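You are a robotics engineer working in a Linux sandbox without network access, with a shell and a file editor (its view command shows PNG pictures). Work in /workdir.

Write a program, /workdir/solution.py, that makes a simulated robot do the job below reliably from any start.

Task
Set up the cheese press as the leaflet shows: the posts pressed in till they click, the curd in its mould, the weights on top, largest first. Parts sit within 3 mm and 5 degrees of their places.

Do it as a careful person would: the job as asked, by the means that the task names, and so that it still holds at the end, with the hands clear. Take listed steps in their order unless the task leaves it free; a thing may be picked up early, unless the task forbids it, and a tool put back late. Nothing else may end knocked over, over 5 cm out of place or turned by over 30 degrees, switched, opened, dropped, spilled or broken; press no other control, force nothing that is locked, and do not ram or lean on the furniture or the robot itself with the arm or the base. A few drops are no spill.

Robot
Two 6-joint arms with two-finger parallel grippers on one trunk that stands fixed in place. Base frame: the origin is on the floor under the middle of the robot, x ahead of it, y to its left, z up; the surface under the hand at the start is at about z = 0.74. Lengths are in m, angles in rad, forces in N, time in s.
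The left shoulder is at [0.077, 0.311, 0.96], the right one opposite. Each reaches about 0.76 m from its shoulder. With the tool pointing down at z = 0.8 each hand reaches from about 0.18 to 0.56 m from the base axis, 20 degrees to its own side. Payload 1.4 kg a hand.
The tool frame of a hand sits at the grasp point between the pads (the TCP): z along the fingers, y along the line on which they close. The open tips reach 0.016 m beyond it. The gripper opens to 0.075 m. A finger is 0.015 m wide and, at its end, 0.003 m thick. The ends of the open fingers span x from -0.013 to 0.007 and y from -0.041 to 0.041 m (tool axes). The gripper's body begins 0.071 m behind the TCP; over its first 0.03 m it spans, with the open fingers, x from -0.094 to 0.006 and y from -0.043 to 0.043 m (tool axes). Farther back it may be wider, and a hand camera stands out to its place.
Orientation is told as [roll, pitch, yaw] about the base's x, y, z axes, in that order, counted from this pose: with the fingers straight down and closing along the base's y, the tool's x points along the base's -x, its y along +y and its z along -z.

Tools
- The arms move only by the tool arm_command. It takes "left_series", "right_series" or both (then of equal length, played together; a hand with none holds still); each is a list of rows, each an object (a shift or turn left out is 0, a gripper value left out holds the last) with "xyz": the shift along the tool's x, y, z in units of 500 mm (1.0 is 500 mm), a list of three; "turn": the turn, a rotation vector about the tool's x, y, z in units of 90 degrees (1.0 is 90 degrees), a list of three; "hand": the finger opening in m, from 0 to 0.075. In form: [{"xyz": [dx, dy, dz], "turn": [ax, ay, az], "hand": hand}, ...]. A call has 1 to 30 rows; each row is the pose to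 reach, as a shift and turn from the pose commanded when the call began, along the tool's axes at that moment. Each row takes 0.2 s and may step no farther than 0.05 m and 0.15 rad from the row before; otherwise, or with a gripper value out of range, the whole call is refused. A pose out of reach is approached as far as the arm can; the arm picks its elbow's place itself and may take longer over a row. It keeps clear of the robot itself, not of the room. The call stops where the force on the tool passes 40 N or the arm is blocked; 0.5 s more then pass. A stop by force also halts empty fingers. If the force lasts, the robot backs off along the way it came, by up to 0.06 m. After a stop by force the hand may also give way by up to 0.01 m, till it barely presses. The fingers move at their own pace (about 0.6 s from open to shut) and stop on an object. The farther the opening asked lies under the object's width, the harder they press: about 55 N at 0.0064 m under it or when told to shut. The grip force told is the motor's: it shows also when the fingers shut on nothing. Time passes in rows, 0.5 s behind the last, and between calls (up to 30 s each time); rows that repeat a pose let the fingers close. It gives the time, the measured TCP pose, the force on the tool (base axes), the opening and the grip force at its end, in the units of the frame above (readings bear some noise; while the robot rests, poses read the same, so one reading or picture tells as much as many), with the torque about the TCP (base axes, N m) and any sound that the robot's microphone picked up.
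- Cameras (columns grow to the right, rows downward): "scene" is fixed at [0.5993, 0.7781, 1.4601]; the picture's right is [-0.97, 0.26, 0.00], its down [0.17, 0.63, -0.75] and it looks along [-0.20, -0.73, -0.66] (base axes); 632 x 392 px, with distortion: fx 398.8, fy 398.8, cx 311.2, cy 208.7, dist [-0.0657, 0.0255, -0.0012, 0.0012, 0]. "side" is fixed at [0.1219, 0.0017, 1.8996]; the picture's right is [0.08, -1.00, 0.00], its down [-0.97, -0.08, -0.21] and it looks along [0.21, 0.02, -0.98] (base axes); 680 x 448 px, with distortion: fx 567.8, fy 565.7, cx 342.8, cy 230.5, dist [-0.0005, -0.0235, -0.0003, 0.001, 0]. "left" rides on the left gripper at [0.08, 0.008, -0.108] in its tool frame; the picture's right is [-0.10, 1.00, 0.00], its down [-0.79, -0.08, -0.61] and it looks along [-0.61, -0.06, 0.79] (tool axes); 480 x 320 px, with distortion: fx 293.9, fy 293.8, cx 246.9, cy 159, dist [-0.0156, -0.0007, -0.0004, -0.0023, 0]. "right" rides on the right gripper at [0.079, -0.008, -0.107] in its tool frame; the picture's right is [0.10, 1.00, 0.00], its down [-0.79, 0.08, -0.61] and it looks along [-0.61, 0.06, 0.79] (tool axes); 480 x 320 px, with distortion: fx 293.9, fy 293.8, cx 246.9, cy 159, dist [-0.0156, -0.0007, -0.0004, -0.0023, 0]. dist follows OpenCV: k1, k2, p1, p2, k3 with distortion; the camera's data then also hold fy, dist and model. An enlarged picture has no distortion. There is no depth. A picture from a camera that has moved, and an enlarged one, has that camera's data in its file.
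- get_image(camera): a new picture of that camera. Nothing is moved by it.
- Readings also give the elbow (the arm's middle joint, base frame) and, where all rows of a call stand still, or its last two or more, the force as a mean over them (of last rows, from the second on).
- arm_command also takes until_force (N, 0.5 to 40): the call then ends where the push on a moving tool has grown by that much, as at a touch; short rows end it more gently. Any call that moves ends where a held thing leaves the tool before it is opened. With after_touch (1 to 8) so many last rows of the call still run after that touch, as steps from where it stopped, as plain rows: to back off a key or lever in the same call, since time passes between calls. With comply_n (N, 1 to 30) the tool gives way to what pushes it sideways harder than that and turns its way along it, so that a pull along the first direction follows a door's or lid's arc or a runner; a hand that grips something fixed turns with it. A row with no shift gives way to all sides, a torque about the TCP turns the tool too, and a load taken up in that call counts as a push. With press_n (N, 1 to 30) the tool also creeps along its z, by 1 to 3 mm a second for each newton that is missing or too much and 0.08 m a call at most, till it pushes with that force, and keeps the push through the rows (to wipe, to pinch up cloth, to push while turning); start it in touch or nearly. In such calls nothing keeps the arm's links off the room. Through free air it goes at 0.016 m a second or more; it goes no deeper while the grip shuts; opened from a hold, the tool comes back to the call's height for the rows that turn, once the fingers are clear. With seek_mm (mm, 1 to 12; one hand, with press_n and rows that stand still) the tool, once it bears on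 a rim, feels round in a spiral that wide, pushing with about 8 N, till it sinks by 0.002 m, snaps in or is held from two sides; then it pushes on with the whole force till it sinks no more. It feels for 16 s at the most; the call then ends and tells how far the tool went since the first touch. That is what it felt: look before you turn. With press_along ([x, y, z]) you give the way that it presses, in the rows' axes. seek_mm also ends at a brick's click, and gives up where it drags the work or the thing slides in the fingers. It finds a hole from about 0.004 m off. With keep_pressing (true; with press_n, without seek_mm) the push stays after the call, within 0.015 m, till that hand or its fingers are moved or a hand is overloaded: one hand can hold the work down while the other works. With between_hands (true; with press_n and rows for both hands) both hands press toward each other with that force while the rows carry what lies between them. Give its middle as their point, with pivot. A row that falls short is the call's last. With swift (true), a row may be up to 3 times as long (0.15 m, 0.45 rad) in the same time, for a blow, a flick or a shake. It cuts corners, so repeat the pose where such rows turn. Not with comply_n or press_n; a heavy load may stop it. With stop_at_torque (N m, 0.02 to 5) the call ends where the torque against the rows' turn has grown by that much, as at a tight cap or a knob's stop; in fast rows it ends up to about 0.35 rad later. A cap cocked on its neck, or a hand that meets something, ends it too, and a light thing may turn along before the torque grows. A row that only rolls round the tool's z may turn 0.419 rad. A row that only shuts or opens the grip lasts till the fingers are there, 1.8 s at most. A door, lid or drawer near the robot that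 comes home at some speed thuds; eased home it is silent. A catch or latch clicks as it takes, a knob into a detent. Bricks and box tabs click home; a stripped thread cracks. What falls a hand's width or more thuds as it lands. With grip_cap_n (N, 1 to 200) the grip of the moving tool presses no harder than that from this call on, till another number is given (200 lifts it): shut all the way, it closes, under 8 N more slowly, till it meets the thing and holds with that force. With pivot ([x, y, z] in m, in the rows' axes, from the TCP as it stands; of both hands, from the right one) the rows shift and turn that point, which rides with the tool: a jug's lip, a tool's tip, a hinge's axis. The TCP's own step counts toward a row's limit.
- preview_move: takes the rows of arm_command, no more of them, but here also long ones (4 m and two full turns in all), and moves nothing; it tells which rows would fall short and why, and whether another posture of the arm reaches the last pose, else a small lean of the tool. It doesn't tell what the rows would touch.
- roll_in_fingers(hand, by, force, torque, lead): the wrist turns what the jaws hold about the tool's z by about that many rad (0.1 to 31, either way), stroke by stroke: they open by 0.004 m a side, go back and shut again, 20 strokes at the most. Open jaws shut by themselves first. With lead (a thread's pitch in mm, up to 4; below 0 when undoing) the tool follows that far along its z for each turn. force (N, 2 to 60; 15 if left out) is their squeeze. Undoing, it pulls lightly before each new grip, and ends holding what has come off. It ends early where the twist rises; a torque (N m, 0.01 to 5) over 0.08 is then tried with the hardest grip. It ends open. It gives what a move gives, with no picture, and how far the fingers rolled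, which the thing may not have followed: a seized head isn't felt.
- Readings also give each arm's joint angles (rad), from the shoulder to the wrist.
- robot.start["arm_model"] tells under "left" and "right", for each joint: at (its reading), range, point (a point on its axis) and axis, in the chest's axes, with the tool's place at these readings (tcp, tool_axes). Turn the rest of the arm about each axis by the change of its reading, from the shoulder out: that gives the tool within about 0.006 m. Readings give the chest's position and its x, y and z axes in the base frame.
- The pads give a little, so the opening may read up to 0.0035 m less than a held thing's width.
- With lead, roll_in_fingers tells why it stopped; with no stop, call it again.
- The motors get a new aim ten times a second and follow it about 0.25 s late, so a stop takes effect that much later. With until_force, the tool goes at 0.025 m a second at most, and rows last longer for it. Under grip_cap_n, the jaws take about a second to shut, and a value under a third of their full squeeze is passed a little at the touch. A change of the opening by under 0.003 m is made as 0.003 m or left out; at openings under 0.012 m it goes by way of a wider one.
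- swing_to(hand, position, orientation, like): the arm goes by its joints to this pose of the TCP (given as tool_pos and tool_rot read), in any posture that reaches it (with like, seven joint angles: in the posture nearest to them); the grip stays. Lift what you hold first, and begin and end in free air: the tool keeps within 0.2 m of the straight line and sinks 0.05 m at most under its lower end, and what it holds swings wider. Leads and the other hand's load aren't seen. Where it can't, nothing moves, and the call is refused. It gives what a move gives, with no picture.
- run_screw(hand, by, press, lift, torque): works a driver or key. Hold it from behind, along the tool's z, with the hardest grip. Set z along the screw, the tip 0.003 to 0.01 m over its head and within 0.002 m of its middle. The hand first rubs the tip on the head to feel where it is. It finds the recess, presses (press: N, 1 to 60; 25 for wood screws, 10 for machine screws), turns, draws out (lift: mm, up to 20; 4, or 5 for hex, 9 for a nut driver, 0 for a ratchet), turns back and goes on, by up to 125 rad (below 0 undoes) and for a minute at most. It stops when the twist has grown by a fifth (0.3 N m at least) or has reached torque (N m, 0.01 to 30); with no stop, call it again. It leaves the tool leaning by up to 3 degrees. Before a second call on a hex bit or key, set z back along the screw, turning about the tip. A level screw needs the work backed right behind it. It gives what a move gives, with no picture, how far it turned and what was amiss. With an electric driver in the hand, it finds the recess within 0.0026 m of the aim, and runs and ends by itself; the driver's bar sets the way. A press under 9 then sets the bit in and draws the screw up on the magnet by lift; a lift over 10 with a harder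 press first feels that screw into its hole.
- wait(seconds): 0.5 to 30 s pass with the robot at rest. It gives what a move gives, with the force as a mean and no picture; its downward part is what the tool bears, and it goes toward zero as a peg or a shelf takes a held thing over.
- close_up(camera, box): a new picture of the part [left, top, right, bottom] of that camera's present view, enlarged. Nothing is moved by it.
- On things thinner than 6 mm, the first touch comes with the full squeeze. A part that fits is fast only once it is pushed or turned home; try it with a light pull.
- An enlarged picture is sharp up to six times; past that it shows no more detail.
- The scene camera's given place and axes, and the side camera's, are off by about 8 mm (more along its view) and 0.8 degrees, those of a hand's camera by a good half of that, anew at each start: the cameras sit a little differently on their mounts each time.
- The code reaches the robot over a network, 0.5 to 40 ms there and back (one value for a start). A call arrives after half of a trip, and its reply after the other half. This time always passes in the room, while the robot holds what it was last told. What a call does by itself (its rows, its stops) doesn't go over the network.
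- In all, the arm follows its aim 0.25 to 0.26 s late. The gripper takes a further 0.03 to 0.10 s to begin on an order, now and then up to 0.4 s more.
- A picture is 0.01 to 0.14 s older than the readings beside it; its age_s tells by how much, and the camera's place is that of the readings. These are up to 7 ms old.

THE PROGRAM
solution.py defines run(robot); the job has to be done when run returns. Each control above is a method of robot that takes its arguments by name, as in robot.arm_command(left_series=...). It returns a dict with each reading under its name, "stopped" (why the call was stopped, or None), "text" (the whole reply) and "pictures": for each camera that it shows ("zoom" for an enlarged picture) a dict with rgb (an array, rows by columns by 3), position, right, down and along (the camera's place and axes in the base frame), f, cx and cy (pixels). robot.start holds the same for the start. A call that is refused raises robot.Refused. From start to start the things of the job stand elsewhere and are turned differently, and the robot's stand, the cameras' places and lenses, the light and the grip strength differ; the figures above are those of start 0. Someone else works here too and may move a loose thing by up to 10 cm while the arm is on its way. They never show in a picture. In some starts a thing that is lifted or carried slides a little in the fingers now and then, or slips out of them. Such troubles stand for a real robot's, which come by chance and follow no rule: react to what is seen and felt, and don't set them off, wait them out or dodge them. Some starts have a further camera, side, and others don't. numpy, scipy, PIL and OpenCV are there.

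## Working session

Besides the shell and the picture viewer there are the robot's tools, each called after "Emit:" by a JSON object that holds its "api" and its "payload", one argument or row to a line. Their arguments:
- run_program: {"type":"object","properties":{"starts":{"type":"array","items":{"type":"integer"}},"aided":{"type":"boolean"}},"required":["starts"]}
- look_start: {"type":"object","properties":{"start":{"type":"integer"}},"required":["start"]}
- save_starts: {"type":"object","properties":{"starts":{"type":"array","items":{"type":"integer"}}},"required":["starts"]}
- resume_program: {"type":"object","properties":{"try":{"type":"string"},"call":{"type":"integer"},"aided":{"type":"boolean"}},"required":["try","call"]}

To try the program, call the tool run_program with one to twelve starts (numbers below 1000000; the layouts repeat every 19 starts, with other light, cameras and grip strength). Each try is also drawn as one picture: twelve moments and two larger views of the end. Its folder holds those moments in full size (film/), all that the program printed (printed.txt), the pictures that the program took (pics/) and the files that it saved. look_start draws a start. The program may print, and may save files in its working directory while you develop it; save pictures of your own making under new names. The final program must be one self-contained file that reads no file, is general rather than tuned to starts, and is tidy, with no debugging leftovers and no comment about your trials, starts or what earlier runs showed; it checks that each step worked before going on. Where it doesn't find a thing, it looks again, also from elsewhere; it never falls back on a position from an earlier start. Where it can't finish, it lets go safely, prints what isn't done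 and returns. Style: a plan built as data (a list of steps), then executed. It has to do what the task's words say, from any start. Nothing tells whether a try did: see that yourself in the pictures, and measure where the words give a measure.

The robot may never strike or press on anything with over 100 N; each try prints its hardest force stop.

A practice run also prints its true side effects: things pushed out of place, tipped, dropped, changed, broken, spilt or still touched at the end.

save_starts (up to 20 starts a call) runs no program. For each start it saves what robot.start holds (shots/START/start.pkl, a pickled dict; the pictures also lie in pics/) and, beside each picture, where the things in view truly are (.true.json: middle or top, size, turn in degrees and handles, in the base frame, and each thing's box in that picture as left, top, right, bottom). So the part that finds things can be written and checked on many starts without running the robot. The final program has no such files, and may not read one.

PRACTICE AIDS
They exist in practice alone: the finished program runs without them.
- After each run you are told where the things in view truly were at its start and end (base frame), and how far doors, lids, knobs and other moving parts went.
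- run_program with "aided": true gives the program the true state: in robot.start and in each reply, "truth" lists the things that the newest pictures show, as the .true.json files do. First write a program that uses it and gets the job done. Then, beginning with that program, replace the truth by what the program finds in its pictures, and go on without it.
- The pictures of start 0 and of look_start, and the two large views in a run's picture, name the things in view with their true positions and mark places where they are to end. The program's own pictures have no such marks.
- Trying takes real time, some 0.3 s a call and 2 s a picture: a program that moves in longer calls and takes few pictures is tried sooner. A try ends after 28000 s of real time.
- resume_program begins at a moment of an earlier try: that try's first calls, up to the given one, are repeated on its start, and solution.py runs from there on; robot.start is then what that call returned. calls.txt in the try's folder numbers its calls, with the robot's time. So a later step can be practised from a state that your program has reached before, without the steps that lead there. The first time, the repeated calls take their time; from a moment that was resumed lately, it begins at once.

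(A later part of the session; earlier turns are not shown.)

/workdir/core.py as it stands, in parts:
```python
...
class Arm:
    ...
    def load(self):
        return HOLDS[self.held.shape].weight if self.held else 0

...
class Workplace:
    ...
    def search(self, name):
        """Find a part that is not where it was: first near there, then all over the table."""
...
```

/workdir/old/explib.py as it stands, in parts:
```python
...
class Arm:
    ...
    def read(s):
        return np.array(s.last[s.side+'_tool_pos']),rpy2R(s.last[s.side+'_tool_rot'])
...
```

```bash
cd /workdir; cat src/i_plan.py src/c_parts.py
```

```text
# ---------------------------------------------------------------- room to move

FLOOR = Thing(box((-200, 1200), (-1000, 1000), (700, BOARD / MM)), np.eye(4))
MAST = (-0.075, 0)
FAR = 0.06
LEVERS = np.array([1, 1, 1, 0.12, 0.12, 0.12])  # from a shift and a turn to the way that the hand sweeps


def clearance(centres, radii, obstacles):
    """For each set of balls: how near it comes to the obstacles, up to FAR."""
    gaps = np.full(centres.shape[:-1], FAR)
    radii = np.broadcast_to(radii, gaps.shape)
    for thing in obstacles:
        close = norm(centres - thing.middle) - radii < thing.shape.size + FAR
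        if close.any():
            distances = thing.shape.distance(apply(inv(thing.pose), centres[close]))
            gaps[close] = np.minimum(gaps[close], distances - radii[close])
    return gaps.min(-1)


def limbs(arm, tools):
    """Coarse balls round the upper arm, the forearm, the wrist and the hand: their centres and radii."""
    chain = forward(arm.axis, arm.joints_for(tools))[1]
    shares = np.linspace(0, 1, 6)[:, None]
    links = [chain[..., [i], :] * (1 - shares) + chain[..., [i + 1], :] * shares for i in (0, 1)]
    hand = np.array([(-44, 0, -166, 45), (-44, 0, -100, 65), (-25, 0, -35, 55), (80, 0, -114, 30)]) * MM
    return np.concatenate(links + [apply(tools, hand[:, :3])], -2), np.r_[[0.055] * 6, [0.045] * 6, hand[:, 3]]


def elbow_room(arm, tools, other=None, other_tool=None):
    """For each pose: how near the hand comes to its own upper arm, and the arm to the mast and the other arm."""
    centres, radii = limbs(arm, tools)
    parts = apply(tools, np.array([(86, 0, -114), (0, 0, 0), (-20, 0, -86)]) * MM)
    room = (norm(parts[..., None, :] - centres[..., None, :6, :]) - 0.075).min((-1, -2))
    room = np.minimum(room, (norm(centres[..., :2] - MAST) - radii - 0.05).min(-1))
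    if other:
        theirs, their_radii = limbs(other, other.tool if other_tool is None else other_tool)
        between = norm(centres[..., None, :] - theirs) - radii[:, None] - their_radii
        room = np.minimum(room, between.min((-1, -2)) - 0.012)
    return room


def hand_room(tools, opening, obstacles, touched=()):
    """For each pose: the room round the hand. The fingertips may come close to the things that are touched."""
    balls = hand_balls(round(opening / MM))
    centres, closer = apply(tools, balls[:, :3]), np.interp(balls[:, 2], (-0.075, -0.03), (0, 9 * MM))
    return np.minimum(clearance(centres, balls[:, 3], obstacles), clearance(centres, balls[:, 3] - closer, touched))


def load_room(arm, tools, obstacles):
    """For each pose: the room round an arm's hand as it is now, and round what it holds."""
    obstacles = [thing for thing in obstacles if thing is not arm.held]
    room = hand_room(tools, arm.opening, obstacles)
    if arm.held:
        room = np.minimum(room, clearance(apply(tools @ arm.grip, arm.held.shape.skin), 0, obstacles))
    return room


def above(arm, T, level):
    """A pose raised to a level, and drawn toward the shoulder as far as the arm needs. Where that serves,
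    it is drawn along the gap between the fingers."""
    inward, along = unit((arm.axis - T[:3, 3]) * [1, 1, 0]), unit(np.cross(Z, T[:3, 1]))
    if abs(along @ inward) > 0.7:
        inward = along * np.sign(along @ inward)
    tools = pose(np.outer(np.arange(0, 0.15, 0.01), inward)) @ raised(T, max(level - T[2, 3], 0))
    return tools[(arm.leeway(tools) > 0.03).argmax()]


def clear_above(arm, T, obstacles):
    """A pose itself if a hand and its load have room there; else the lowest one over it where they have."""
    tools = [T] + [above(arm, T, T[2, 3] + rise) for rise in np.arange(0.01, 0.13, 0.01)]
    room = np.minimum(load_room(arm, np.array(tools), obstacles), 0.02)
    return tools[np.where(arm.leeway(np.array(tools)) > -0.01, room, -1).argmax()]


def path_to(arm, goal, obstacles, other, wanted=0.03):
    """The poses to go through so that the arm and what it holds come to a goal with room to spare, if any.
    A narrow place is left upward and entered from above."""
    def room(tools):
        free = np.minimum(load_room(arm, tools, obstacles), elbow_room(arm, tools, other) + 0.01)
        return np.where(arm.leeway(tools) > -0.01, free, -1)

    def shortfall(route):
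        """The largest share of the room asked for that a route lacks."""
        stops = [start] + route
        tools = np.vstack([arm.between(a, b, np.linspace(0, 1, 3 + int(norm(gap(a, b) * LEVERS) / 0.014)))
                           for a, b in zip(stops, stops[1:])])
        asked = [own - 2 * MM + 0.15 * norm(tools[:, :3, 3] - T[:3, 3]) for T, own in zip((start, end), rooms)]
        asked = np.minimum(np.min(asked, axis=0), wanted)
        return ((asked - room(tools)) / np.maximum(asked, 0.01)).max()

    def routes():
        yield [end]
        levels = np.arange(min(start[2, 3], end[2, 3]) + 0.03, 1.12, 0.03)
        for level in levels:
            yield [above(arm, T, level) for T in (start, end) if T[2, 3] < level] + [end]
        for level, share, radius in itertools.product(levels[::2], (0.5, 0.25, 0.75), (0.3, 0.22, 0.38)):
            bearing = arm.bearing(start[:3, 3]) * (1 - share) + arm.bearing(end[:3, 3]) * share
            via = arm.station(radius, arm.outward * bearing / DEG, 0, 15, level)
            yield [above(arm, start, level), via, above(arm, end, level), end]

    if arm.leeway(goal) < 0:
        return None
    here = arm.tool
    start, end = clear_above(arm, here, obstacles), clear_above(arm, goal, obstacles)
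    rooms = room(np.array([start, end]))
    best = np.inf, None
    for route in routes():
        best = min(best, (shortfall(route), route), key=by_score)
        if best[0] <= 0:
            break
    return [start] * (start is not here) + best[1] + [goal] * (end is not goal) if best[0] < 0.6 else None


def vantages(arm, target, distance, heading, tilt, obstacles, other, other_tool=None):
    """Free poses from which a camera has a target in view, those nearest to the one asked for first."""
    farther, turned, tilted = (grid.ravel() for grid in np.meshgrid(
        np.arange(-0.06, 0.15, 0.02), np.arange(-90, 91, 15) * DEG, np.arange(-30, 36, 5) * DEG))
    tools = arm.viewpoint(target, distance + farther, heading + turned, tilt + tilted)
    tools = tools[np.argsort(np.hypot(farther / 0.03, np.hypot(turned / (25 * DEG), tilted / (10 * DEG))))]
    tools = tools[arm.leeway(tools) > 0.06]
    if len(tools):
        tools = tools[(hand_room(tools, OPEN, obstacles) > 0.035) & (elbow_room(arm, tools) > 0.025)
                      & (elbow_room(arm, tools, other, other_tool) > 0.025)]
    return tools


def in_view(arm, tools, points, blocks):
    """For each pose: the share of some points that the blocks do not hide from the hand's camera."""
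    blocks, every = [(thing, 2 * MM) for thing in blocks], np.ones(len(points), bool)
    return np.array([unhidden(points, apply(tool, arm.mount[:3, 3]), blocks, every).mean() for tool in tools])


# ---------------------------------------------------------------- grasps

@dataclass
class Hold:
    """How a part is taken, in millimetres: the point at a depth along the tool's z lies at one of the heights
    on the part and at one of the offsets from its axis."""
    width: float
    opening: float
    force: float
    depth: float
    heights: tuple
    offsets: tuple = (0,)
    weight: float = 0              # in newtons, where it makes the arm sag
    wobble: tuple = (1.5, 2, 1.5)  # degrees by which one look may correct its lie in the fingers
    uneven: bool = False           # its outline does not tell how it is tilted

    @property
    def release(self):
        return min(self.width + 12, 75)

    @property
    def play(self):
        """How far the part may be from where it is thought to be in the fingers."""
        return spread((2, 0.7, 2), 0.03 if self.uneven else self.wobble)

    def tools(self, tilts):
        """The tool's poses in the part's frame."""
        choices = list(itertools.product(tilts, self.heights, self.offsets))
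        axes = pointing(0.0, np.array([tilt for tilt, _, _ in choices]))
        anchors = np.array([(0, offset, height) for _, height, offset in choices])
        return pose((anchors - self.depth * axes[..., 2]) * MM, axes)


HOLDS = {DISH: Hold(2.5, 17, 30, 10, (17,), (-46.2, 46.2)), MOULD: Hold(59, 75, 14, 2, (44,)),
         CURD: Hold(50, 68, 1.5, 9, (29,), uneven=True),
         FOLLOWER: Hold(16, 32, 25, 9, (20,)), PUSHER: Hold(40, 58, 25, 7, (24,)),
         POST: Hold(14, 32, 200, 0, (80, 68, 95, 110), wobble=(1, 0.3, 1)),
         PLATE: Hold(14, 36, 200, 0, (60, 75), weight=3.2),
         LARGE: Hold(58, 75, 200, 6, (18,), weight=4.3), MIDDLE: Hold(50, 70, 200, 6, (18,), weight=3.3),
         SMALL: Hold(42, 62, 200, 6, (18,), weight=2.3)}
SPINS = pose(axes=about(Z, np.arange(48) * np.pi / 24))


def rate(arm, frame, tools, rises, opening, obstacles, touched):
    """How good it is, up to 1, to hold a part at a frame by each of the tool's poses under each spin,
    and to move up from there by each of the rises."""
    poses = np.array([raised(frame, rise) @ SPINS @ tools[:, None] for rise in rises])
    obstacles = [thing for thing in obstacles if thing not in touched]
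    scores = np.minimum(arm.leeway(poses).min(0) / 0.2, 1)
    for level in poses:
        kept = scores > 0
        if kept.any():
            room = np.minimum(hand_room(level[kept], opening, obstacles, touched), elbow_room(arm, level[kept]))
            scores[kept] = np.minimum(scores[kept], room / 0.012)
    return scores - 0.04 * np.abs(arm.joints_for(poses[0])[..., 4:]).sum(-1)


@dataclass
class Site:
    """Where a part is to be let go, from how high it comes down there, and what it is set on or in."""
    pose: np.ndarray
    rise: float
    hosts: list
    aligned: bool = False  # it fits only as the pose is turned, or half a turn from that
    watched = True         # the hand's camera should have the part's foot in view

    def rate(self, arm, part, tools, obstacles):
        """The scores of the tool's poses under each spin."""
        others = [thing for thing in obstacles if thing is not part]
        touched = [thing for thing in self.hosts if thing is not part] + [Thing(part.shape, self.pose)]
        return rate(arm, self.pose, tools, (0, self.rise), HOLDS[part.shape].release * MM, others, touched)

    def outlook(self, arm, part, tools, obstacles):
        """The best score here that each of the tool's poses allows, for each spin at which the part is taken."""
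        scores = self.rate(arm, part, tools, obstacles)
        if self.aligned:
            return np.maximum(scores, np.roll(scores, len(SPINS) // 2, axis=1))
        return scores.max(1, keepdims=True)


@dataclass
class Shove:
    """A push straight down on a part where it stands among its hosts."""
    force: float
    hosts: list
    watched = False

    def outlook(self, arm, part, tools, obstacles):
        """How freely the joints can be led for the push. The robot keeps even its commands clear of its body."""
        joints = arm.joints_for(part.pose @ SPINS @ tools[:, None])
        led = joints + give(joints, self.force)
        room = hand_room(forward(arm.axis, led)[0], HOLDS[part.shape].width * MM, [PLATFORM])
        return np.minimum(0.5 + np.minimum(leeway(led) / 0.3, room / 0.03), 1) - 0.3 * norm(led - joints)


@dataclass
class Grasp:
    score: float
    arm: Arm
    tool: np.ndarray  # in the part's frame


def plan_grasp(arm, part, site, obstacles):
    """The best way for an arm to take a part and to set it on a site, or to shove it."""
    hold = HOLDS[part.shape]
    tools = hold.tools((np.arange(-90, 91, 5) if part.fallen else np.arange(-50, 71, 5)) * DEG)
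    taking = rate(arm, part.pose, tools, (0, 0.025, 0.055), hold.opening * MM, obstacles, {FLOOR, part, *site.hosts})
    sloping = np.abs((part.pose @ SPINS @ tools[:, None])[..., 2, 1])
    taking -= 3 * np.maximum(sloping - 0.2, 0)
    setting = site.outlook(arm, part, tools, obstacles)
    awkward = 0.15 * np.abs(np.arcsin(tools[:, 0, 2]) - 12 * DEG) + 3 * np.maximum(tools[:, 2, 3] - 0.08, 0)
    foot = inv(tools @ arm.mount)[:, :3, 3]
    awkward += np.maximum(-foot[:, 1] / foot[:, 2] - 0.45, 0) * site.watched
    scores = np.minimum(taking, setting) + 0.1 * (taking + setting - 2) - awkward[:, None]
    choice, spin = np.unravel_index(scores.argmax(), scores.shape)
    return Grasp(scores.max(), arm, SPINS[spin] @ tools[choice])


def plan_spin(arm, site, obstacles):
    """The best spin, on a site, of the part that an arm holds. Being in reach counts most."""
    tool = inv(arm.grip)
    scores = site.rate(arm, arm.held, tool[None], obstacles)[0] + 10 * (arm.leeway(site.pose @ SPINS @ tool) > 0.03)
    choices = (0, len(SPINS) // 2) if site.aligned else range(len(SPINS))
    return SPINS[max(choices, key=scores.__getitem__)]


# ---------------------------------------------------------------- the press and the hand

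def bored(radius, height, bore):
    """A ring with chamfered edges."""
    return Lathe([(bore, 2), (10, 0), (radius - 0.8, 0), (radius, 0.8), (radius, height - 0.8),
                  (radius - 0.8, height), (10, height), (bore, height - 2), (bore, 2)], creases=(5, 7))


TABLE, BOARD = 0.74, 0.749
HOLES = [(x, y) for x in (-82, 82) for y in (-52, 52)]
RACK_HOLES = [(0, y) for y in (-90, -30, 30, 90)]

BASE = Slab(210, 150, 35, [(0, 0, 49)] + [(x, y, 6.7) for x, y in HOLES])
DISH = Lathe([(0, 0), (46.5, 0), (47.5, 1), (47.5, 22), (45, 22), (45, 4), (34.5, 4), (34.5, 10), (32.4, 10),
              (30.25, 4), (0, 4)], creases=(3, 4, 7, 8))
MOULD = Lathe([(0, 0), (29.5, 0), (29.5, 56), (27.9, 56), (27.9, 2), (0, 2)], creases=(2, 3))
CURD = Lathe([(0, 0), (22.5, 0), (24.5, 4), (25, 12), (25, 25), (24.5, 33), (22.5, 37), (0, 37)], creases=(6,))
FOLLOWER = Lathe([(0, 0), (25.5, 0), (25.5, 8), (8, 8), (8, 23), (6, 27), (0, 27)], creases=(2, 5))
PUSHER = bored(20, 32, 8.7)
POST = Lathe([(0, 0), (5, 0), (6.3, 3), (6.3, 24.9), (7, 25), (7, 127), (5.8, 134), (3.5, 139), (0, 139)],
             creases=(4, 7))
BRASS = 25 * MM  # the length of a post's foot
PEG = Lathe([(0, 0), (7, 0), (7, 78), (4.5, 86), (0, 86)], creases=(3,))
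PLATE = Group((Slab(200, 140, 14, [(x, y, 8.5) for x, y in HOLES]), (0, 0, 0)), (PEG, (0, 0, 14)))
LARGE, MIDDLE, SMALL = (bored(radius, 26.3, 7.9) for radius in (29, 25, 21))
RACK = Slab(30, 220, 22)
REVERSIBLE = CURD, PUSHER, LARGE, MIDDLE, SMALL

# Colours as a picture's tones give them: green, log(red / green), log(blue / green); and how far each may be off.
BLACK = (135, 0, 0), (35, 0.05, 0.05)
COLOURS = {DISH: ((138, -0.23, 0.2), (40, 0.12, 0.08)), MOULD: ((192, 0, -0.025), (50, 0.05, 0.05)),
           CURD: ((235, 0.025, -0.135), (40, 0.05, 0.05)), FOLLOWER: ((245, 0, -0.01), (35, 0.05, 0.05)),
           PUSHER: ((138, 0.125, -0.11), (30, 0.05, 0.06)), LARGE: BLACK, MIDDLE: BLACK, SMALL: BLACK}

PLATFORM = Thing(box((-100, 170), (-435, 435), (790, 855)), np.eye(4))


def leaflet_behind(x):
    """The room that the leaflet may take up, leaning back behind the things that reach out to x."""
    near = x / MM + 45
    side = (near, 740), (near + 135, 1010), (near + 400, 1010), (near + 400, 740)
    return Thing(Convex([(x, y, z) for y in (-300, 300) for x, z in side]), np.eye(4))


# A finger's cross-sections in the tool frame: z, the x of its far edge, its thickness. Its near face is at x = 7.
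FINGER = [(16, -7, 2.3), (6, -13, 3.6), (-5, -22, 5.6), (-15, -31, 7.9), (-25, -41, 12.1), (-35, -51, 16.3),
          (-46, -64, 20), (-56, -90, 23), (-68, -92, 23)]

# The edges of the open fingers that their own camera sees against the room.
OPEN_FINGERS = Wire(*(line for side in (-1, 1) for line in (
    [(7, side * (37.5 + out), z) for z, out in ((12, 2.5), (8, 3.5), (2, 4.6), (-12, 7.1), (-19, 9.6), (-35, 16.3))],
    [(x, side * 37.5, z) for x, z in ((-6.4, 9), (-9.9, 5), (-14.6, 0), (-18.7, -6), (-27.7, -20))])))


@lru_cache(maxsize=None)
def hand_shape(opening_mm):
    pieces = [box((-94, 6), (-50, 50), (-101, -71)), box((-78, -10), (-32, 32), (-200, -101)),
              box((-10, 60), (-8, 8), (-124, -114))]
    for side, (first, last) in itertools.product((-1, 1), ((0, 3), (2, 6), (5, 9))):
        pieces.append(Convex([(x, side * (opening_mm / 2 + out), z) for z, far, thickness in FINGER[first:last]
                              for x, out in ((7, 0), (7, thickness), (far, 0), (far, thickness))]))
    return Group(*((piece, (0, 0, 0)) for piece in pieces))


@lru_cache(maxsize=None)
def hand_balls(opening_mm):
    """Balls (x, y, z, radius) that fill the fingers, the gripper's body, the wrist and, last, the camera."""
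    balls = []
    for side, (z, far, thickness) in itertools.product((-1, 1), FINGER):
        radius = thickness / 2
        for x in np.linspace(far + radius, 7 - radius, 2 + int((7 - far) / (thickness + 8))):
            balls.append((x, side * (opening_mm / 2 + radius), min(z, 16 - radius), radius))
    balls += [(x, y, -86, 15) for x in np.linspace(-79, -7, 5) for y in np.linspace(-36, 36, 5)]
    balls += [(-88, y, z, 6) for y in (-39, 39) for z in (-76, -96)]
    balls += [(-44, 0, z, 40) for z in (-125, -165)]
    balls += [(x, 0, -118, 10) for x in (5, 25, 45, 65)] + [(86, 0, -114, 22)]
    return np.array(balls) * MM
```

```bash
cd /workdir; cat t41.py; cat t26.py; cat devlog.py; OMP_NUM_THREADS=1 python t26.py 032; OMP_NUM_THREADS=1 python t26.py 031
```

```text
import pickle,sys,glob,numpy as np,re
np.set_printoptions(precision=0,suppress=True,linewidth=220)
KEY={'dish':'whey','mould':'mould','curd':'curd','follower':'follo','pusher':'pushe','plate':'pressing','large':'large','middle':'middl','small':'small','post':'post'}
for run in sorted(sum([glob.glob('runs/'+p+'_*') for p in sys.argv[1:]],[])):
    try: L=open(run+'/notes.txt').read().split('\n')
    except: continue
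    if not any('slipped' in l for l in L): continue
    C=pickle.load(open(run+'/log.pkl','rb'))['calls'];step=None;closed=0
    for l in L:
        if '=====' in l: step=l.split('=====')[1]
        if ' closed ' in l: closed=int(l.split()[0][1:])
        if 'trouble it slipped' in l:
            n=int(l.split()[0][1:]);side=l.split()[-2]
            k=[v for a,v in KEY.items() if a in step][0]
            def tr(i,way):
                for j in range(i,i+way*40,way):
                    for t in (C[j][2].get('truth') or []) if j<len(C) else []:
                        if k in t['name']: return np.array(t['centre'])*1e3
            def tool(i):
                for j in range(i,0,-1):
                    if side+'_tool_pos' in C[j][2]: return np.array(C[j][2][side+'_tool_pos'])*1e3,C[j][2]['t']
            print(run[5:],step,'#%d..%d'%(closed,n),'from',tool(closed-1)[0],'to',tool(n-1)[0],'dt %.1f'%(tool(n-1)[1]-tool(closed-1)[1]),'part',tr(closed-1,-1),'->',tr(n+3,1),[C[j][2].get('heard') for j in range(n-3,n) if C[j][2].get('heard')])
"""final true offsets from the last truth of each thing in a log"""
import pickle,sys,glob,numpy as np
np.set_printoptions(precision=0,suppress=True,linewidth=200)
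for run in sorted(sum([glob.glob('runs/'+p+'_*') for p in sys.argv[1:]],[])):
    d=pickle.load(open(run+'/log.pkl','rb'));last={};posts=[]
    for n,kw,r in d['calls']:
        T=r.get('truth') or []
        for t in T: last[t['name']]=t
        P=[t for t in T if t['name']=='press post']
        if len(P)==4: posts=P
    b=last['cheese press base'];c=np.array(b['centre'])*1e3;a=np.radians(b['yaw']);R=np.array([[np.cos(a),np.sin(a)],[-np.sin(a),np.cos(a)]])
    s=' '.join('%s %.1f'%(k.split()[0][:5],np.hypot(*(np.array(t['centre'])*1e3-c)[:2])) for k,t in last.items() if any(w in k for w in ('dish','mould','curd','follower','pusher','plate','weight')))
    print(run[5:],s,'|',' '.join('%s/%d'%((np.abs(R@(np.array(t['centre'])*1e3-c)[:2])-[82,52]).round(),t['tilt']) for t in posts))
import pickle as _pickle, time as _time, traceback as _tb
_L = open('notes.txt', 'w')
def _say(*a): print(*a, file=_L, flush=True)
np.set_printoptions(precision=1, suppress=True, linewidth=200)
class Logged:
    def __init__(s, robot):
        s._r = robot; s.start = robot.start; s.Refused = robot.Refused; s.calls = []
    def __getattr__(s, name):
        f = getattr(s._r, name)
        def call(**kw):
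            try: r = f(**kw)
            except s.Refused as e:
                s.calls.append((name, kw, {'refused': str(e)})); raise
            d = dict(r)
            if d.get('pictures'): d['pictures'] = {k: {a: b for a, b in p.items() if a != 'rgb'} for k, p in d['pictures'].items()}
            s.calls.append((name, kw, d))
            odd = {k: v for k, v in d.items() if name != 'close_up' and v and not k.startswith(('left_', 'right_', 'chest', 'text', 'pictures', 'truth')) and k != 't' and 'joints allow' not in k and 'so far' not in k}
            if odd: _say('   #%d' % len(s.calls), {k: str(v)[:110] for k, v in odd.items() if not k.startswith('stopped in')})
            return r
        return call
_K = np.array([1e3] * 3 + [57.3] * 3)
def _note(self, kind, *a):
    n = '#%d' % len(self.arms[0].robot.calls)
    if kind == 'spot': _say(n, 'spot q %.2f' % a[0], (a[2].middle - a[1].middle) * 1e3, 'lean %.1f z %.1f' % (lean(a[2].pose) / DEG, a[2].place[2] * 1e3))
    elif kind == 'closed': _say(n, 'closed %.1f mm %.1f N' % (a[0].opening * 1e3, a[0].reply[a[0].side + '_finger_force']))
    elif kind == 'grasp': _say(n, 'grasp', a[0].arm.side, 'score %.2f tilt %.0f h %.0f' % (a[0].score, np.degrees(np.arcsin(a[0].tool[2, 0])) * -1, a[0].tool[2, 3] * 1e3))
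    elif kind == 'grip':
        g = gap(a[2], a[0].grip) * _K
        if norm(g) > 4 or a[1] < 0.7: _say(n, 'grip q %.2f' % a[1], g, 'open %.1f' % (a[0].opening * 1e3))
    elif kind == 'measure':
        arm, step, m, things, views, hand = a; part = things[0]
        _say(n, 'meas' if arm.held else 'insp', ' '.join('%d/%d' % tuple(m.count(t, [v])) for t in things[:3] for v in views), 'hand', (gap(hand.pose, arm.tool) * _K)[:3],
             'off', (part.place - self.seat(step)[:3, 3]) * 1e3, 'lean %.1f' % (lean(part.pose) / DEG))
    elif kind == 'settled': _say(n, 'settled', a[0][:3] * 1e3)
    elif kind == 'down': _say(n, kind, (apply(a[0].tool, a[0].grip[:3, 3]) - self.seat(a[1])[:3, 3]) * 1e3, 'F', np.array(a[0].reply[a[0].side + '_force']))
    elif kind == 'step': _say(n, '=====', type(a[0]).__name__, getattr(a[0], 'part', 'mould again'))
    elif kind == 'learnt':
        _say(' '.join('%s %s/%.0f' % (k, (t.middle * 1e3).round().astype(int), lean(t.pose) / DEG) for k, t in self.things.items()))
    else: _say(n, kind, *[x for x in a if isinstance(x, (str, float, int, np.ndarray))])
Workplace.note = _note
_run = run
def run(robot):
    r = Logged(robot); t = _time.time(); c = _time.process_time()
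    try: _run(r)
    except Exception: print('CRASH', _tb.format_exc()[-200:]); _say(_tb.format_exc())
    finally:
        print('calls', len(r.calls), 'real', round(_time.time() - t), 'cpu', round(_time.process_time() - c))
        _pickle.dump({'start': r.start, 'calls': r.calls}, open('log.pkl', 'wb'))
032_start158 whey 0.0 chees 0.0 round 1.0 follo 1.4 pushe 1.4 press 1.0 large 1.0 middl 408.0 small 196.4 | [-1. -0.]/0 [ 1. -1.]/0 [0. 0.]/0 [0. 1.]/0
032_start177 whey 1.4 chees 0.0 round 1.0 follo 0.0 pushe 0.0 press 1.4 large 1.0 middl 0.0 small 1.0 | [ 0. -0.]/0 [0. 0.]/0 [0. 0.]/0 [ 0. -0.]/0
032_start180 whey 1.0 chees 0.0 round 1.0 follo 0.0 pushe 1.0 press 1.4 large 1.0 middl 1.0 small 1.4 | [-0. -0.]/0 [-0.  1.]/0 [ 0. -0.]/0 [ 1. -0.]/0
032_start183 whey 1.0 chees 1.4 round 1.4 follo 1.0 pushe 0.0 press 1.4 large 1.0 middl 1.4 small 2.2 | [-1.  1.]/0 [ 0. -1.]/0 [1. 0.]/0 [0. 0.]/0
032_start186 whey 1.0 chees 1.0 round 1.4 follo 0.0 pushe 1.0 press 2.0 large 1.4 middl 1.0 small 2.0 | [-0.  1.]/0 [ 0. -1.]/0 [-0. -0.]/0 [-0.  1.]/0
032_start189 whey 1.0 chees 0.0 round 2.2 follo 1.0 pushe 1.0 press 2.2 large 1.0 middl 1.4 small 2.2 | [0. 0.]/0 [ 1. -1.]/0 [ 1. -1.]/0 [-1.  0.]/0
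032_start190 whey 0.0 chees 1.0 round 1.4 follo 0.0 pushe 0.0 press 1.0 large 2.0 middl 2.0 small 1.0 | [-0. -0.]/0 [ 0. -1.]/0 [-1.  0.]/0 [-0. -0.]/0
032_start192 whey 0.0 chees 1.0 round 2.0 follo 2.0 pushe 2.0 press 1.4 large 0.0 middl 1.0 small 2.0 | [-0. -0.]/0 [-0.  0.]/0 [-0.  0.]/0 [ 1. -1.]/0
032_start193 whey 0.0 chees 0.0 round 1.0 follo 0.0 pushe 0.0 press 0.0 large 1.0 middl 0.0 small 1.0 | [-0.  0.]/0 [-1.  0.]/0 [ 0. -0.]/0 [-0.  0.]/0
032_start194 whey 1.0 chees 1.0 round 2.2 follo 1.0 pushe 1.0 press 1.4 large 1.0 middl 1.0 small 1.0 | [0. 0.]/0 [ 0. -0.]/0 [0. 0.]/0 [-1. -0.]/0
032_start195 whey 1.0 chees 1.4 round 0.0 follo 1.0 pushe 1.0 press 1.0 large 1.0 middl 0.0 small 0.0 | [-1.  0.]/0 [-0.  0.]/0 [-0. -1.]/0 [ 1. -1.]/0
032_start197 whey 1.0 chees 1.4 round 0.0 follo 0.0 pushe 1.0 press 0.0 large 1.4 middl 1.0 small 0.0 | [ 0. -0.]/0 [0. 0.]/0 [0. 0.]/0 [ 0. -0.]/0
031_start158 whey 1.0 chees 2.2 round 3.6 follo 2.8 pushe 3.6 press 0.0 large 1.0 middl 1.4 small 1.4 | [-0.  0.]/0 [-0.  0.]/0 [-0.  0.]/0 [-0.  0.]/0
031_start160 whey 0.0 chees 0.0 round 2.2 follo 1.0 pushe 1.0 press 1.0 large 1.0 middl 0.0 small 2.0 | [ 0. -0.]/0 [-0.  0.]/0 [-0.  0.]/0 [-1. -0.]/0
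031_start177 whey 0.0 chees 1.0 round 1.0 follo 1.4 pushe 2.0 press 1.4 large 1.0 middl 2.2 small 1.4 | [ 0. -0.]/0 [0. 0.]/0 [0. 0.]/0 [ 0. -0.]/0
031_start179 whey 1.0 chees 1.0 round 1.0 follo 1.4 pushe 0.0 press 1.0 large 1.4 middl 1.0 small 1.0 | [ 0. -0.]/0 [-0.  0.]/0 [-0.  0.]/0 [ 0. -0.]/0
031_start180 whey 1.0 chees 0.0 round 1.0 follo 1.0 pushe 0.0 press 1.0 large 1.0 middl 1.4 small 1.4 | [-0. -0.]/0 [-0.  1.]/0 [ 0. -0.]/0 [ 1. -0.]/0
031_start181 whey 1.0 chees 2.2 round 3.2 follo 2.0 pushe 1.4 press 2.2 large 1.4 middl 2.2 small 2.2 | [-0. -0.]/0 [-1.  0.]/0 [ 0. -0.]/0 [1. 0.]/0
031_start182 whey 1.0 chees 1.0 round 2.0 follo 0.0 pushe 1.0 press 1.4 large 1.0 middl 2.2 small 1.4 | [-0.  0.]/0 [-0.  0.]/0 [-0.  0.]/0 [ 1. -0.]/0
031_start183 whey 0.0 chees 0.0 round 0.0 follo 1.4 pushe 1.0 press 0.0 large 0.0 middl 1.4 small 1.0 | [0. 0.]/0 [0. 0.]/0 [ 0. -1.]/0 [0. 1.]/0
031_start184 whey 1.4 chees 1.4 round 1.4 follo 1.4 pushe 1.0 press 0.0 large 1.0 middl 1.0 small 0.0 | [-1. -1.]/0 [-0. -0.]/0 [-0.  1.]/0 [ 0. -1.]/0
031_start185 whey 0.0 chees 1.4 round 1.4 follo 1.4 pushe 1.0 press 0.0 large 1.0 middl 1.0 small 0.0 | [-1.  0.]/0 [-0. -1.]/0 [ 1. -0.]/0 [-0.  1.]/0
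031_start187 whey 1.0 chees 1.0 round 0.0 follo 1.4 pushe 1.4 press 2.2 large 1.4 middl 1.0 small 1.4 | [-0.  0.]/0 [0. 0.]/0 [-0. -0.]/0 [-0.  0.]/0
031_start188 whey 0.0 chees 1.4 round 2.0 follo 2.2 pushe 2.2 press 0.0 large 1.0 middl 0.0 small 0.0 | [0. 0.]/0 [-0. -0.]/0 [-0. -0.]/0 [0. 0.]/0
```

```bash
cd /workdir; OMP_NUM_THREADS=1 timeout 500 python t41.py 2>&1 | cut -c1-220 | tail -40
```

```text
(no output)
```

```bash
cd /workdir; OMP_NUM_THREADS=1 timeout 500 python t41.py 02 03 '02?' '03?' 2>&1 | cut -c1-260 | tail -40
```

```text
022_start103  Put the curd #248..249 from [482. 303. 787.] to [480. 304. 836.] dt 3.1 part [485. 303. 768.] -> [478. 302. 767.] []
022_start103  Put the plate #641..643 from [ 563. -338.  812.] to [ 565. -338.  876.] dt 3.1 part [ 562. -336.  799.] -> [ 560. -336.  799.] []
022_start104  Put the curd #160..161 from [469. 502. 776.] to [468. 500. 826.] dt 2.4 part [471. 503. 759.] -> [468. 498. 758.] []
022_start109  Put the curd #184..185 from [500. 395. 779.] to [497. 393. 827.] dt 3.5 part [502. 396. 758.] -> [493. 399. 758.] []
025_start131  Put the curd #179..180 from [461. 362. 777.] to [459. 360. 826.] dt 1.5 part [463. 360. 759.] -> [456. 359. 758.] []
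028_start139  Put the curd #210..211 from [521. 178. 784.] to [521. 179. 833.] dt 2.5 part [524. 179. 767.] -> [517. 183. 767.] []
028_start145  Put the dish #97..98 from [239. 212. 778.] to [238. 214. 831.] dt 2.6 part [223. 181. 760.] -> [230. 204. 760.] []
031_start160  Put the mould #141..146 from [482. 197. 795.] to [479. 182. 880.] dt 5.7 part [480. 198. 777.] -> [479. 199. 777.] []
031_start160  Put the plate #634..638 from [ 562. -337.  815.] to [ 570. -338.  948.] dt 4.8 part [ 562. -335.  799.] -> [ 562. -335.  799.] []
031_start177  Put the middle weight #764..766 from [ 345. -318.  764.] to [ 349. -320.  812.] dt 2.8 part [ 347. -322.  758.] -> [ 343. -322.  753.] []
032_start158  Put the middle weight #856..858 from [ 347. -318.  766.] to [ 352. -320.  818.] dt 2.2 part [ 349. -321.  758.] -> [ 344. -322.  753.] []
032_start158  Put the middle weight #878..883 from [ 335. -321.  758.] to [ 347. -322.  904.] dt 7.1 part [ 343. -322.  753.] -> [ 311. -338.  765.] ['thud']
032_start177  Put the mould #143..145 from [530. 195. 794.] to [530. 196. 843.] dt 4.0 part [531. 196. 777.] -> [529. 196. 777.] []
032_start177  Put the small weight #889..891 from [ 431. -172.  766.] to [ 437. -170.  821.] dt 2.2 part [ 438. -167.  762.] -> [ 427. -170.  762.] []
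032_start180  Put the middle weight #649..651 from [ 205. -291.  775.] to [ 198. -292.  821.] dt 2.2 part [ 205. -288.  760.] -> [ 208. -288.  761.] []
034_start158  Put the plate #822..824 from [ 572. -260.  802.] to [ 585. -260.  873.] dt 3.1 part [ 573. -261.  799.] -> [ 571. -262.  799.] []
034_start158  Put the large weight #970..973 from [ 446. -252.  765.] to [ 460. -252.  834.] dt 3.2 part [ 450. -250.  762.] -> [ 445. -253.  762.] []
```

```bash
cd /workdir; cat > t42.py <<'E'
"""measured offset at each inspect against the truth (rounded to 1 mm)"""
import pickle,sys,glob,numpy as np,re
np.set_printoptions(precision=1,suppress=True,linewidth=220)
KEY={'dish':'whey','mould':'mould','curd':'curd','follower':'follo','pusher':'pushe','plate':'pressing','large':'large','middle':'middl','small':'small'}
rows={k:[] for k in KEY}
for run in sorted(sum([glob.glob('runs/'+p+'_*') for p in sys.argv[1:]],[])):
    try: L=open(run+'/notes.txt').read().split('\n'); C=pickle.load(open(run+'/log.pkl','rb'))['calls']
    except: continue
    step=None;prev=None
    for l in L:
        if '=====' in l: step=l.split('=====')[1]
        m=re.search(r'off \[(.*?)\]',l)
        if not m: continue
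        off=np.array(m.group(1).split(),float)
        if ' insp ' in l:
            n=int(l.split()[0][1:]); ks=[a for a in KEY if a in step]
            if not ks: continue
            T=None
            for j in range(n-1,n-4,-1):
                T=C[j][2].get('truth') or []
                p=[t for t in T if KEY[ks[0]] in t['name']]; b=[t for t in T if 'base' in t['name']]
                if p and b: break
            if p and b: rows[ks[0]].append(np.r_[off[:2],(np.array(p[0]['centre'])-b[0]['centre'])[:2]*1e3,prev[:2] if prev is not None else [0,0]])
        prev=off
for k,r in rows.items():
    r=np.array(r); r=r[np.hypot(*r[:,2:4].T)<8]
    e=r[:,:2]-r[:,2:4]; e2=r[:,4:6]-r[:,2:4]
    print(k,len(r),'true rms',r[:,2:4].std(0),'mean',r[:,2:4].mean(0),'| insp err mean',e.mean(0),'sd',e.std(0),'max %.1f'%np.hypot(*e.T).max(),'| held-meas err sd',e2.std(0),' held off sd',r[:,4:6].std(0),'| true>2.4: ',[(list(x[:2]),list(x[2:4].round())) for x in r.tolist() and r if np.hypot(*x[2:4])>2.4].__repr__().replace('np.float64',''))
E
OMP_NUM_THREADS=1 python t42.py 030 031 032 033 034
```

```text
dish 35 true rms [0.6 0.5] mean [ 0.1 -0.3] | insp err mean [-0.2 -0.2] sd [0.4 0.4] max 1.0 | held-meas err sd [0.4 0.4]  held off sd [0.5 0.3] | true>2.4:  []
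mould 47 true rms [0.7 0.8] mean [ 0. -0.] | insp err mean [-0.2  0. ] sd [0.3 0.5] max 1.2 | held-meas err sd [0.4 0.6]  held off sd [0.7 0.5] | true>2.4:  []
curd 31 true rms [1.2 1.2] mean [ 0.3 -0.5] | insp err mean [ 0.6 -0.6] sd [0.8 1. ] max 3.2 | held-meas err sd [1.  1.2]  held off sd [0.5 0.5] | true>2.4:  [([(3.0), (1.9)], [(3.0), (2.0)]), ([(-1.4), (-3.5)], [(-1.0), (-4.0)]), ([(-1.6), (-2.1)], [(-2.0), (-3.0)]), ([(-1.4), (-2.3)], [(-2.0), (-2.0)]), ([(3.3), (-2.7)], [(3.0), (-3.0)])]
follower 31 true rms [0.7 0.6] mean [ 0.5 -0.3] | insp err mean [-0.2 -0.3] sd [0.3 0.5] max 1.2 | held-meas err sd [0.3 0.5]  held off sd [0.6 0.5] | true>2.4:  []
pusher 29 true rms [0.8 0.7] mean [ 0.2 -0.2] | insp err mean [0.1 0. ] sd [0.4 0.7] max 1.7 | held-meas err sd [0.6 0.6]  held off sd [0.6 0.7] | true>2.4:  []
plate 29 true rms [0.8 0.8] mean [0.7 0.9] | insp err mean [-0.1 -0. ] sd [0.5 0.4] max 1.3 | held-meas err sd [0.5 0.4]  held off sd [0.6 0.6] | true>2.4:  []
large 28 true rms [0.8 0.9] mean [0.2 0.4] | insp err mean [ 0.1 -0. ] sd [0.5 0.4] max 1.1 | held-meas err sd [0.5 0.6]  held off sd [0.6 0.7] | true>2.4:  [([(1.6), (1.0)], [(2.0), (2.0)]), ([(1.5), (2.1)], [(2.0), (2.0)])]
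middle 29 true rms [0.8 0.8] mean [0.6 0.6] | insp err mean [ 0.4 -0. ] sd [0.4 0.5] max 1.4 | held-meas err sd [0.5 0.6]  held off sd [0.9 0.7] | true>2.4:  []
small 27 true rms [0.8 0.7] mean [0.6 0.7] | insp err mean [0.3 0.1] sd [0.5 0.4] max 1.6 | held-meas err sd [0.6 0.6]  held off sd [0.7 0.6] | true>2.4:  []
```

```bash
cd /workdir; cat replay.py; echo ------; cat snap.py; echo ------; cat mh.py; echo -----; cat m8.py; ls snaps | head -30; ls snaps | wc -l
```

```text
"""Replay a logged run through a solution file. usage: replay(run, sol, hook); fits are recorded in FITS with the call number."""
import pickle,glob,os,sys,copy,numpy as np,types,cv2
from PIL import Image
class Done(BaseException): pass
class Replayer:
    class Refused(Exception): pass
    def __init__(s,run,until=10**9):
        d=pickle.load(open(f'{run}/log.pkl','rb'));s.start=d['start'];s.log=d['calls'];s.calls=[];s.until=until
        files=sorted(glob.glob(f'{run}/pics/*_zoom.png'),key=lambda f:int(os.path.basename(f).split('_')[0]));k=0
        for name,kw,r in s.log:
            if name=='close_up' and 'pictures' in r: r['pictures']['zoom']['file']=files[k];k+=1
    def __getattr__(s,name):
        def call(**kw):
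            i=len(s.calls)
            if i>=min(len(s.log),s.until): raise Done
            n,k,r=s.log[i]
            if n!=name: print('DIVERGED at',i+1,n,name);raise Done
            s.calls.append(0)
            if 'refused' in r: raise s.Refused(r['refused'])
            if n=='close_up':
                p=dict(r['pictures']['zoom']);p['rgb']=np.array(Image.open(p['file']).convert('RGB'));return dict(r,pictures={'zoom':p})
            return r
        return call
def module(path):
    src=open(path).read()
    if 'import pickle as _pickle' in src: src=src[:src.index('import pickle as _pickle')]
    m=types.ModuleType('sol');sys.modules['sol']=m;exec(compile(src,path,'exec'),m.__dict__);return m
def record(run,sol,until=10**9,since=0):
    m=module(sol);r=Replayer(run,until);F=[];fit=m.fit
    def snap(xs): return [copy.copy(x) for x in xs]
    def spy(things,views,freedoms,others=(),reach=0.005):
        if len(r.calls)<since: return fit(things,views,freedoms,others,reach)
        before=snap(things),snap(views);match=fit(things,views,freedoms,others,reach)
        F.append(dict(call=len(r.calls),who=sys._getframe(1).f_code.co_name,before=before,things=snap(things),views=snap(views),others=snap([o for o in others if o not in things]),q=[match.quality(t) for t in things]));return match
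    m.fit=spy
    try: m.run(r)
    except Done: pass
    except Exception as e: print('ended:',repr(e))
    return m,F,r
def paint(m,f,i,scale=1,crop=None):
    v=f['views'][i];im=cv2.resize(v.rgb,None,fx=scale,fy=scale,interpolation=cv2.INTER_CUBIC)
    for t in f['things']:
        for p in m.outline(t,v,f['others']+f['things'])[1]: cv2.circle(im,tuple(np.round(((p+0.5)*scale-0.5)*16).astype(int).tolist()),12,(255,0,255),-1,cv2.LINE_AA,4)
    if crop is not None:
        c=((v.project(crop[0])+.5)*scale).astype(int);h=crop[1];im=np.pad(im,((h,h),(h,h),(0,0)))[c[1]:c[1]+2*h,c[0]:c[0]+2*h]
    return im
------
# dump the state before every measure (and the pictures it took) for offline experiments
from replay import *
import multiprocessing as mp
def one(run):
    out='snaps/'+os.path.basename(run)+'.pkl'
    if os.path.exists(out): return
    m=module(run+'/sol.py');r=Replayer(run);S=[];old=m.Worker.measure;look=m.Arm.look;cur=[None]
    names={v:k for k,v in vars(m).items() if k in 'BASE DISH MOULD CURD FOLLOWER PUSHER POST PLATE LARGE MIDDLE SMALL RACK'.split()}
    def spy_look(arm,points=None):
        v=look(arm,points)
        if cur[0] is not None: cur[0]['views'].append((arm.side,r.log[len(r.calls)-1][2]['pictures']['zoom'],arm.joints.copy(),arm.opening))
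        return v
    def spy(w,arm,step,reach):
        nm={id(t):k for k,t in w.things.items()}
        s=dict(things={k:(names[t.shape],t.pose.copy()) for k,t in w.things.items()},seated=[nm.get(id(t)) for t in w.seated],step=dict(step.__dict__),reach=reach,side=arm.side,views=[],tries=w.tries,
               arms=[dict({k:copy.deepcopy(getattr(a,k)) for k in 'errors stand drift joints opening grip mount'.split()},held=nm.get(id(a.held))) for a in w.arms])
        cur[0]=s
        try: return old(w,arm,step,reach)
        finally:
            cur[0]=None;s['call']=len(r.calls);s['truth']=r.log[len(r.calls)-1][2].get('truth');s['after']=w.things[step.part].pose.copy();S.append(s)
    m.Worker.measure=spy;m.Arm.look=spy_look;m.print=lambda *a:None
    try: m.run(r)
    except Done: pass
    pickle.dump(dict(start=r.start,S=S),open(out,'wb'));print(run,len(S),len(r.calls),len(r.log),flush=True)
if __name__=='__main__':
    with mp.Pool(2,maxtasksperchild=1) as P: P.map(one,sorted(sum([glob.glob('runs/'+p+'_*') for p in sys.argv[1:]],[])),1)
------
# rerun Worker.measure of core.py on dumped states
import pickle,sys,glob,os,numpy as np,core,multiprocessing as mp
from core import *
from PIL import Image
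np.set_printoptions(precision=1,suppress=True,linewidth=220,floatmode='fixed',sign=' ')
class R:
    def __init__(s,start): s.start=start
def load(name): return pickle.load(open(f'snaps/{name}.pkl','rb'))
def rebuild(d,s):
    w=Worker(R(d['start']));w.things={k:Thing(getattr(core,n),p.copy()) for k,(n,p) in s['things'].items()};w.seated=[w.things[k] for k in s['seated'] if k];w.tries=s['tries']
    for a,st in zip(w.arms,s['arms']):
        for k,v in st.items(): setattr(a,k,np.copy(v) if isinstance(v,np.ndarray) else v)
        a.held=w.things.get(st['held'])
    arm=w.arms[s['side']=='right'];step=Put(**s['step']);Q=list(s['views'])
    def mk(a):
        def look(points=None):
            i=next((i for i,q in enumerate(Q) if q[0]==a.side),None)
            if i is None: raise NoWay('none')
            side,p,j,o=Q.pop(i);v=View(dict(p,rgb=np.array(Image.open(p['file']).convert('RGB'))));a.joints=j;a.opening=o
            v.joints,v.hand=j,a.hand.shape;w.V.append(v);return a.locate(v)
        return look
    w.V=[]
    for a in w.arms: a.look=mk(a)
    w.post_watcher=lambda *a,**k:None
    return w,arm,step
def error(w,s,step,T=None):
    """estimated minus true place of the part's middle, relative to the base"""
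    part=w.things[step.part];mid=part.middle if T is None else apply(T,part.shape.middle)
    b=next((t for t in s['truth'] if 'base' in t['name']),None)
    key={'the dish':'dish','the mould':'mould','the curd':'curd','the follower':'follower','the pusher':'pusher','the plate':'plate'}.get(step.part,'post' if 'post' in step.part else step.part.split()[1])
    c=[np.array(t['centre']) for t in s['truth'] if key in t['name']]
    if not b or not c: return None
    es=[(mid-w.base.middle)-(p-np.array(b['centre'])-[0,0,.0005]) for p in c]
    return min(es,key=norm)*1e3
def cases(pattern='*',part='post'):
    for f in sorted(glob.glob(f'snaps/{pattern}.pkl')):
        name=os.path.basename(f)[:-4];d=load(name)
        for s in d['S']:
            if part in s['step']['part']: yield name,d,s
def show(w,scale=1.3,things=None):
    from dev import sheet
    import cv2
    ims=[]
    for v in w.V:
        im=cv2.resize(v.rgb,None,fx=scale,fy=scale,interpolation=cv2.INTER_CUBIC)
        for t in things or w.things.values():
            for p in outline(t,v,w.scenery+[w.arms[0].hand,w.arms[1].hand][:0])[1]: cv2.circle(im,tuple(np.round(((p+0.5)*scale-0.5)*16).astype(int).tolist()),12,(255,0,255),-1,cv2.LINE_AA,4)
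        ims.append(im)
    return ims
-----
import pickle,sys,glob,re,numpy as np
from core import norm
for run in sorted(sum([glob.glob('runs/'+p+'_*') for p in sys.argv[1:]],[])):
    try: C=pickle.load(open(run+'/log.pkl','rb'))['calls']
    except Exception: continue
    st=[(int(a),b) for a,b in re.findall(r'#(\d+) ===== Put (.*)',open(run+'/notes.txt').read())]+[(len(C),'end')]
    def tr(i,k):
        for j in range(i-1,-1,-1):
            T=C[j][2].get('truth') or [];a=[t['centre'] for t in T if k in t['name']];b=[t['centre'] for t in T if 'base' in t['name']]
            if a and b: return np.round((np.array(a[0])-b[0])[:2]*1e3).astype(int)
    if len(st)<14: continue
    if norm(tr(len(C),'pusher'))>=2:
        f=lambda k,ss:' '.join('%d,%d'%tuple(tr(i,k)) for i,_ in ss)
        print(run[5:].replace('start',''),'pusher',f('pusher',st[5:10]),'|',f('pusher',st[10:]),' plate',f('plate',st[10:]),' mould',f('mould',st[5:6]+st[9:]))
029_start153.pkl
029_start155.pkl
029_start157.pkl
029_start158.pkl
029_start160.pkl
029_start162.pkl
029_start163.pkl
029_start167.pkl
029_start168.pkl
029_start170.pkl
029_start172.pkl
029_start177.pkl
031_start158.pkl
031_start160.pkl
031_start177.pkl
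031_start179.pkl
031_start180.pkl
031_start181.pkl
031_start182.pkl
031_start183.pkl
031_start184.pkl
031_start185.pkl
031_start187.pkl
031_start188.pkl
lay_033_start177.pkl
lay_033_start180.pkl
lay_033_start183.pkl
lay_033_start186.pkl
lay_033_start189.pkl
lay_034_start180.pkl
32
```

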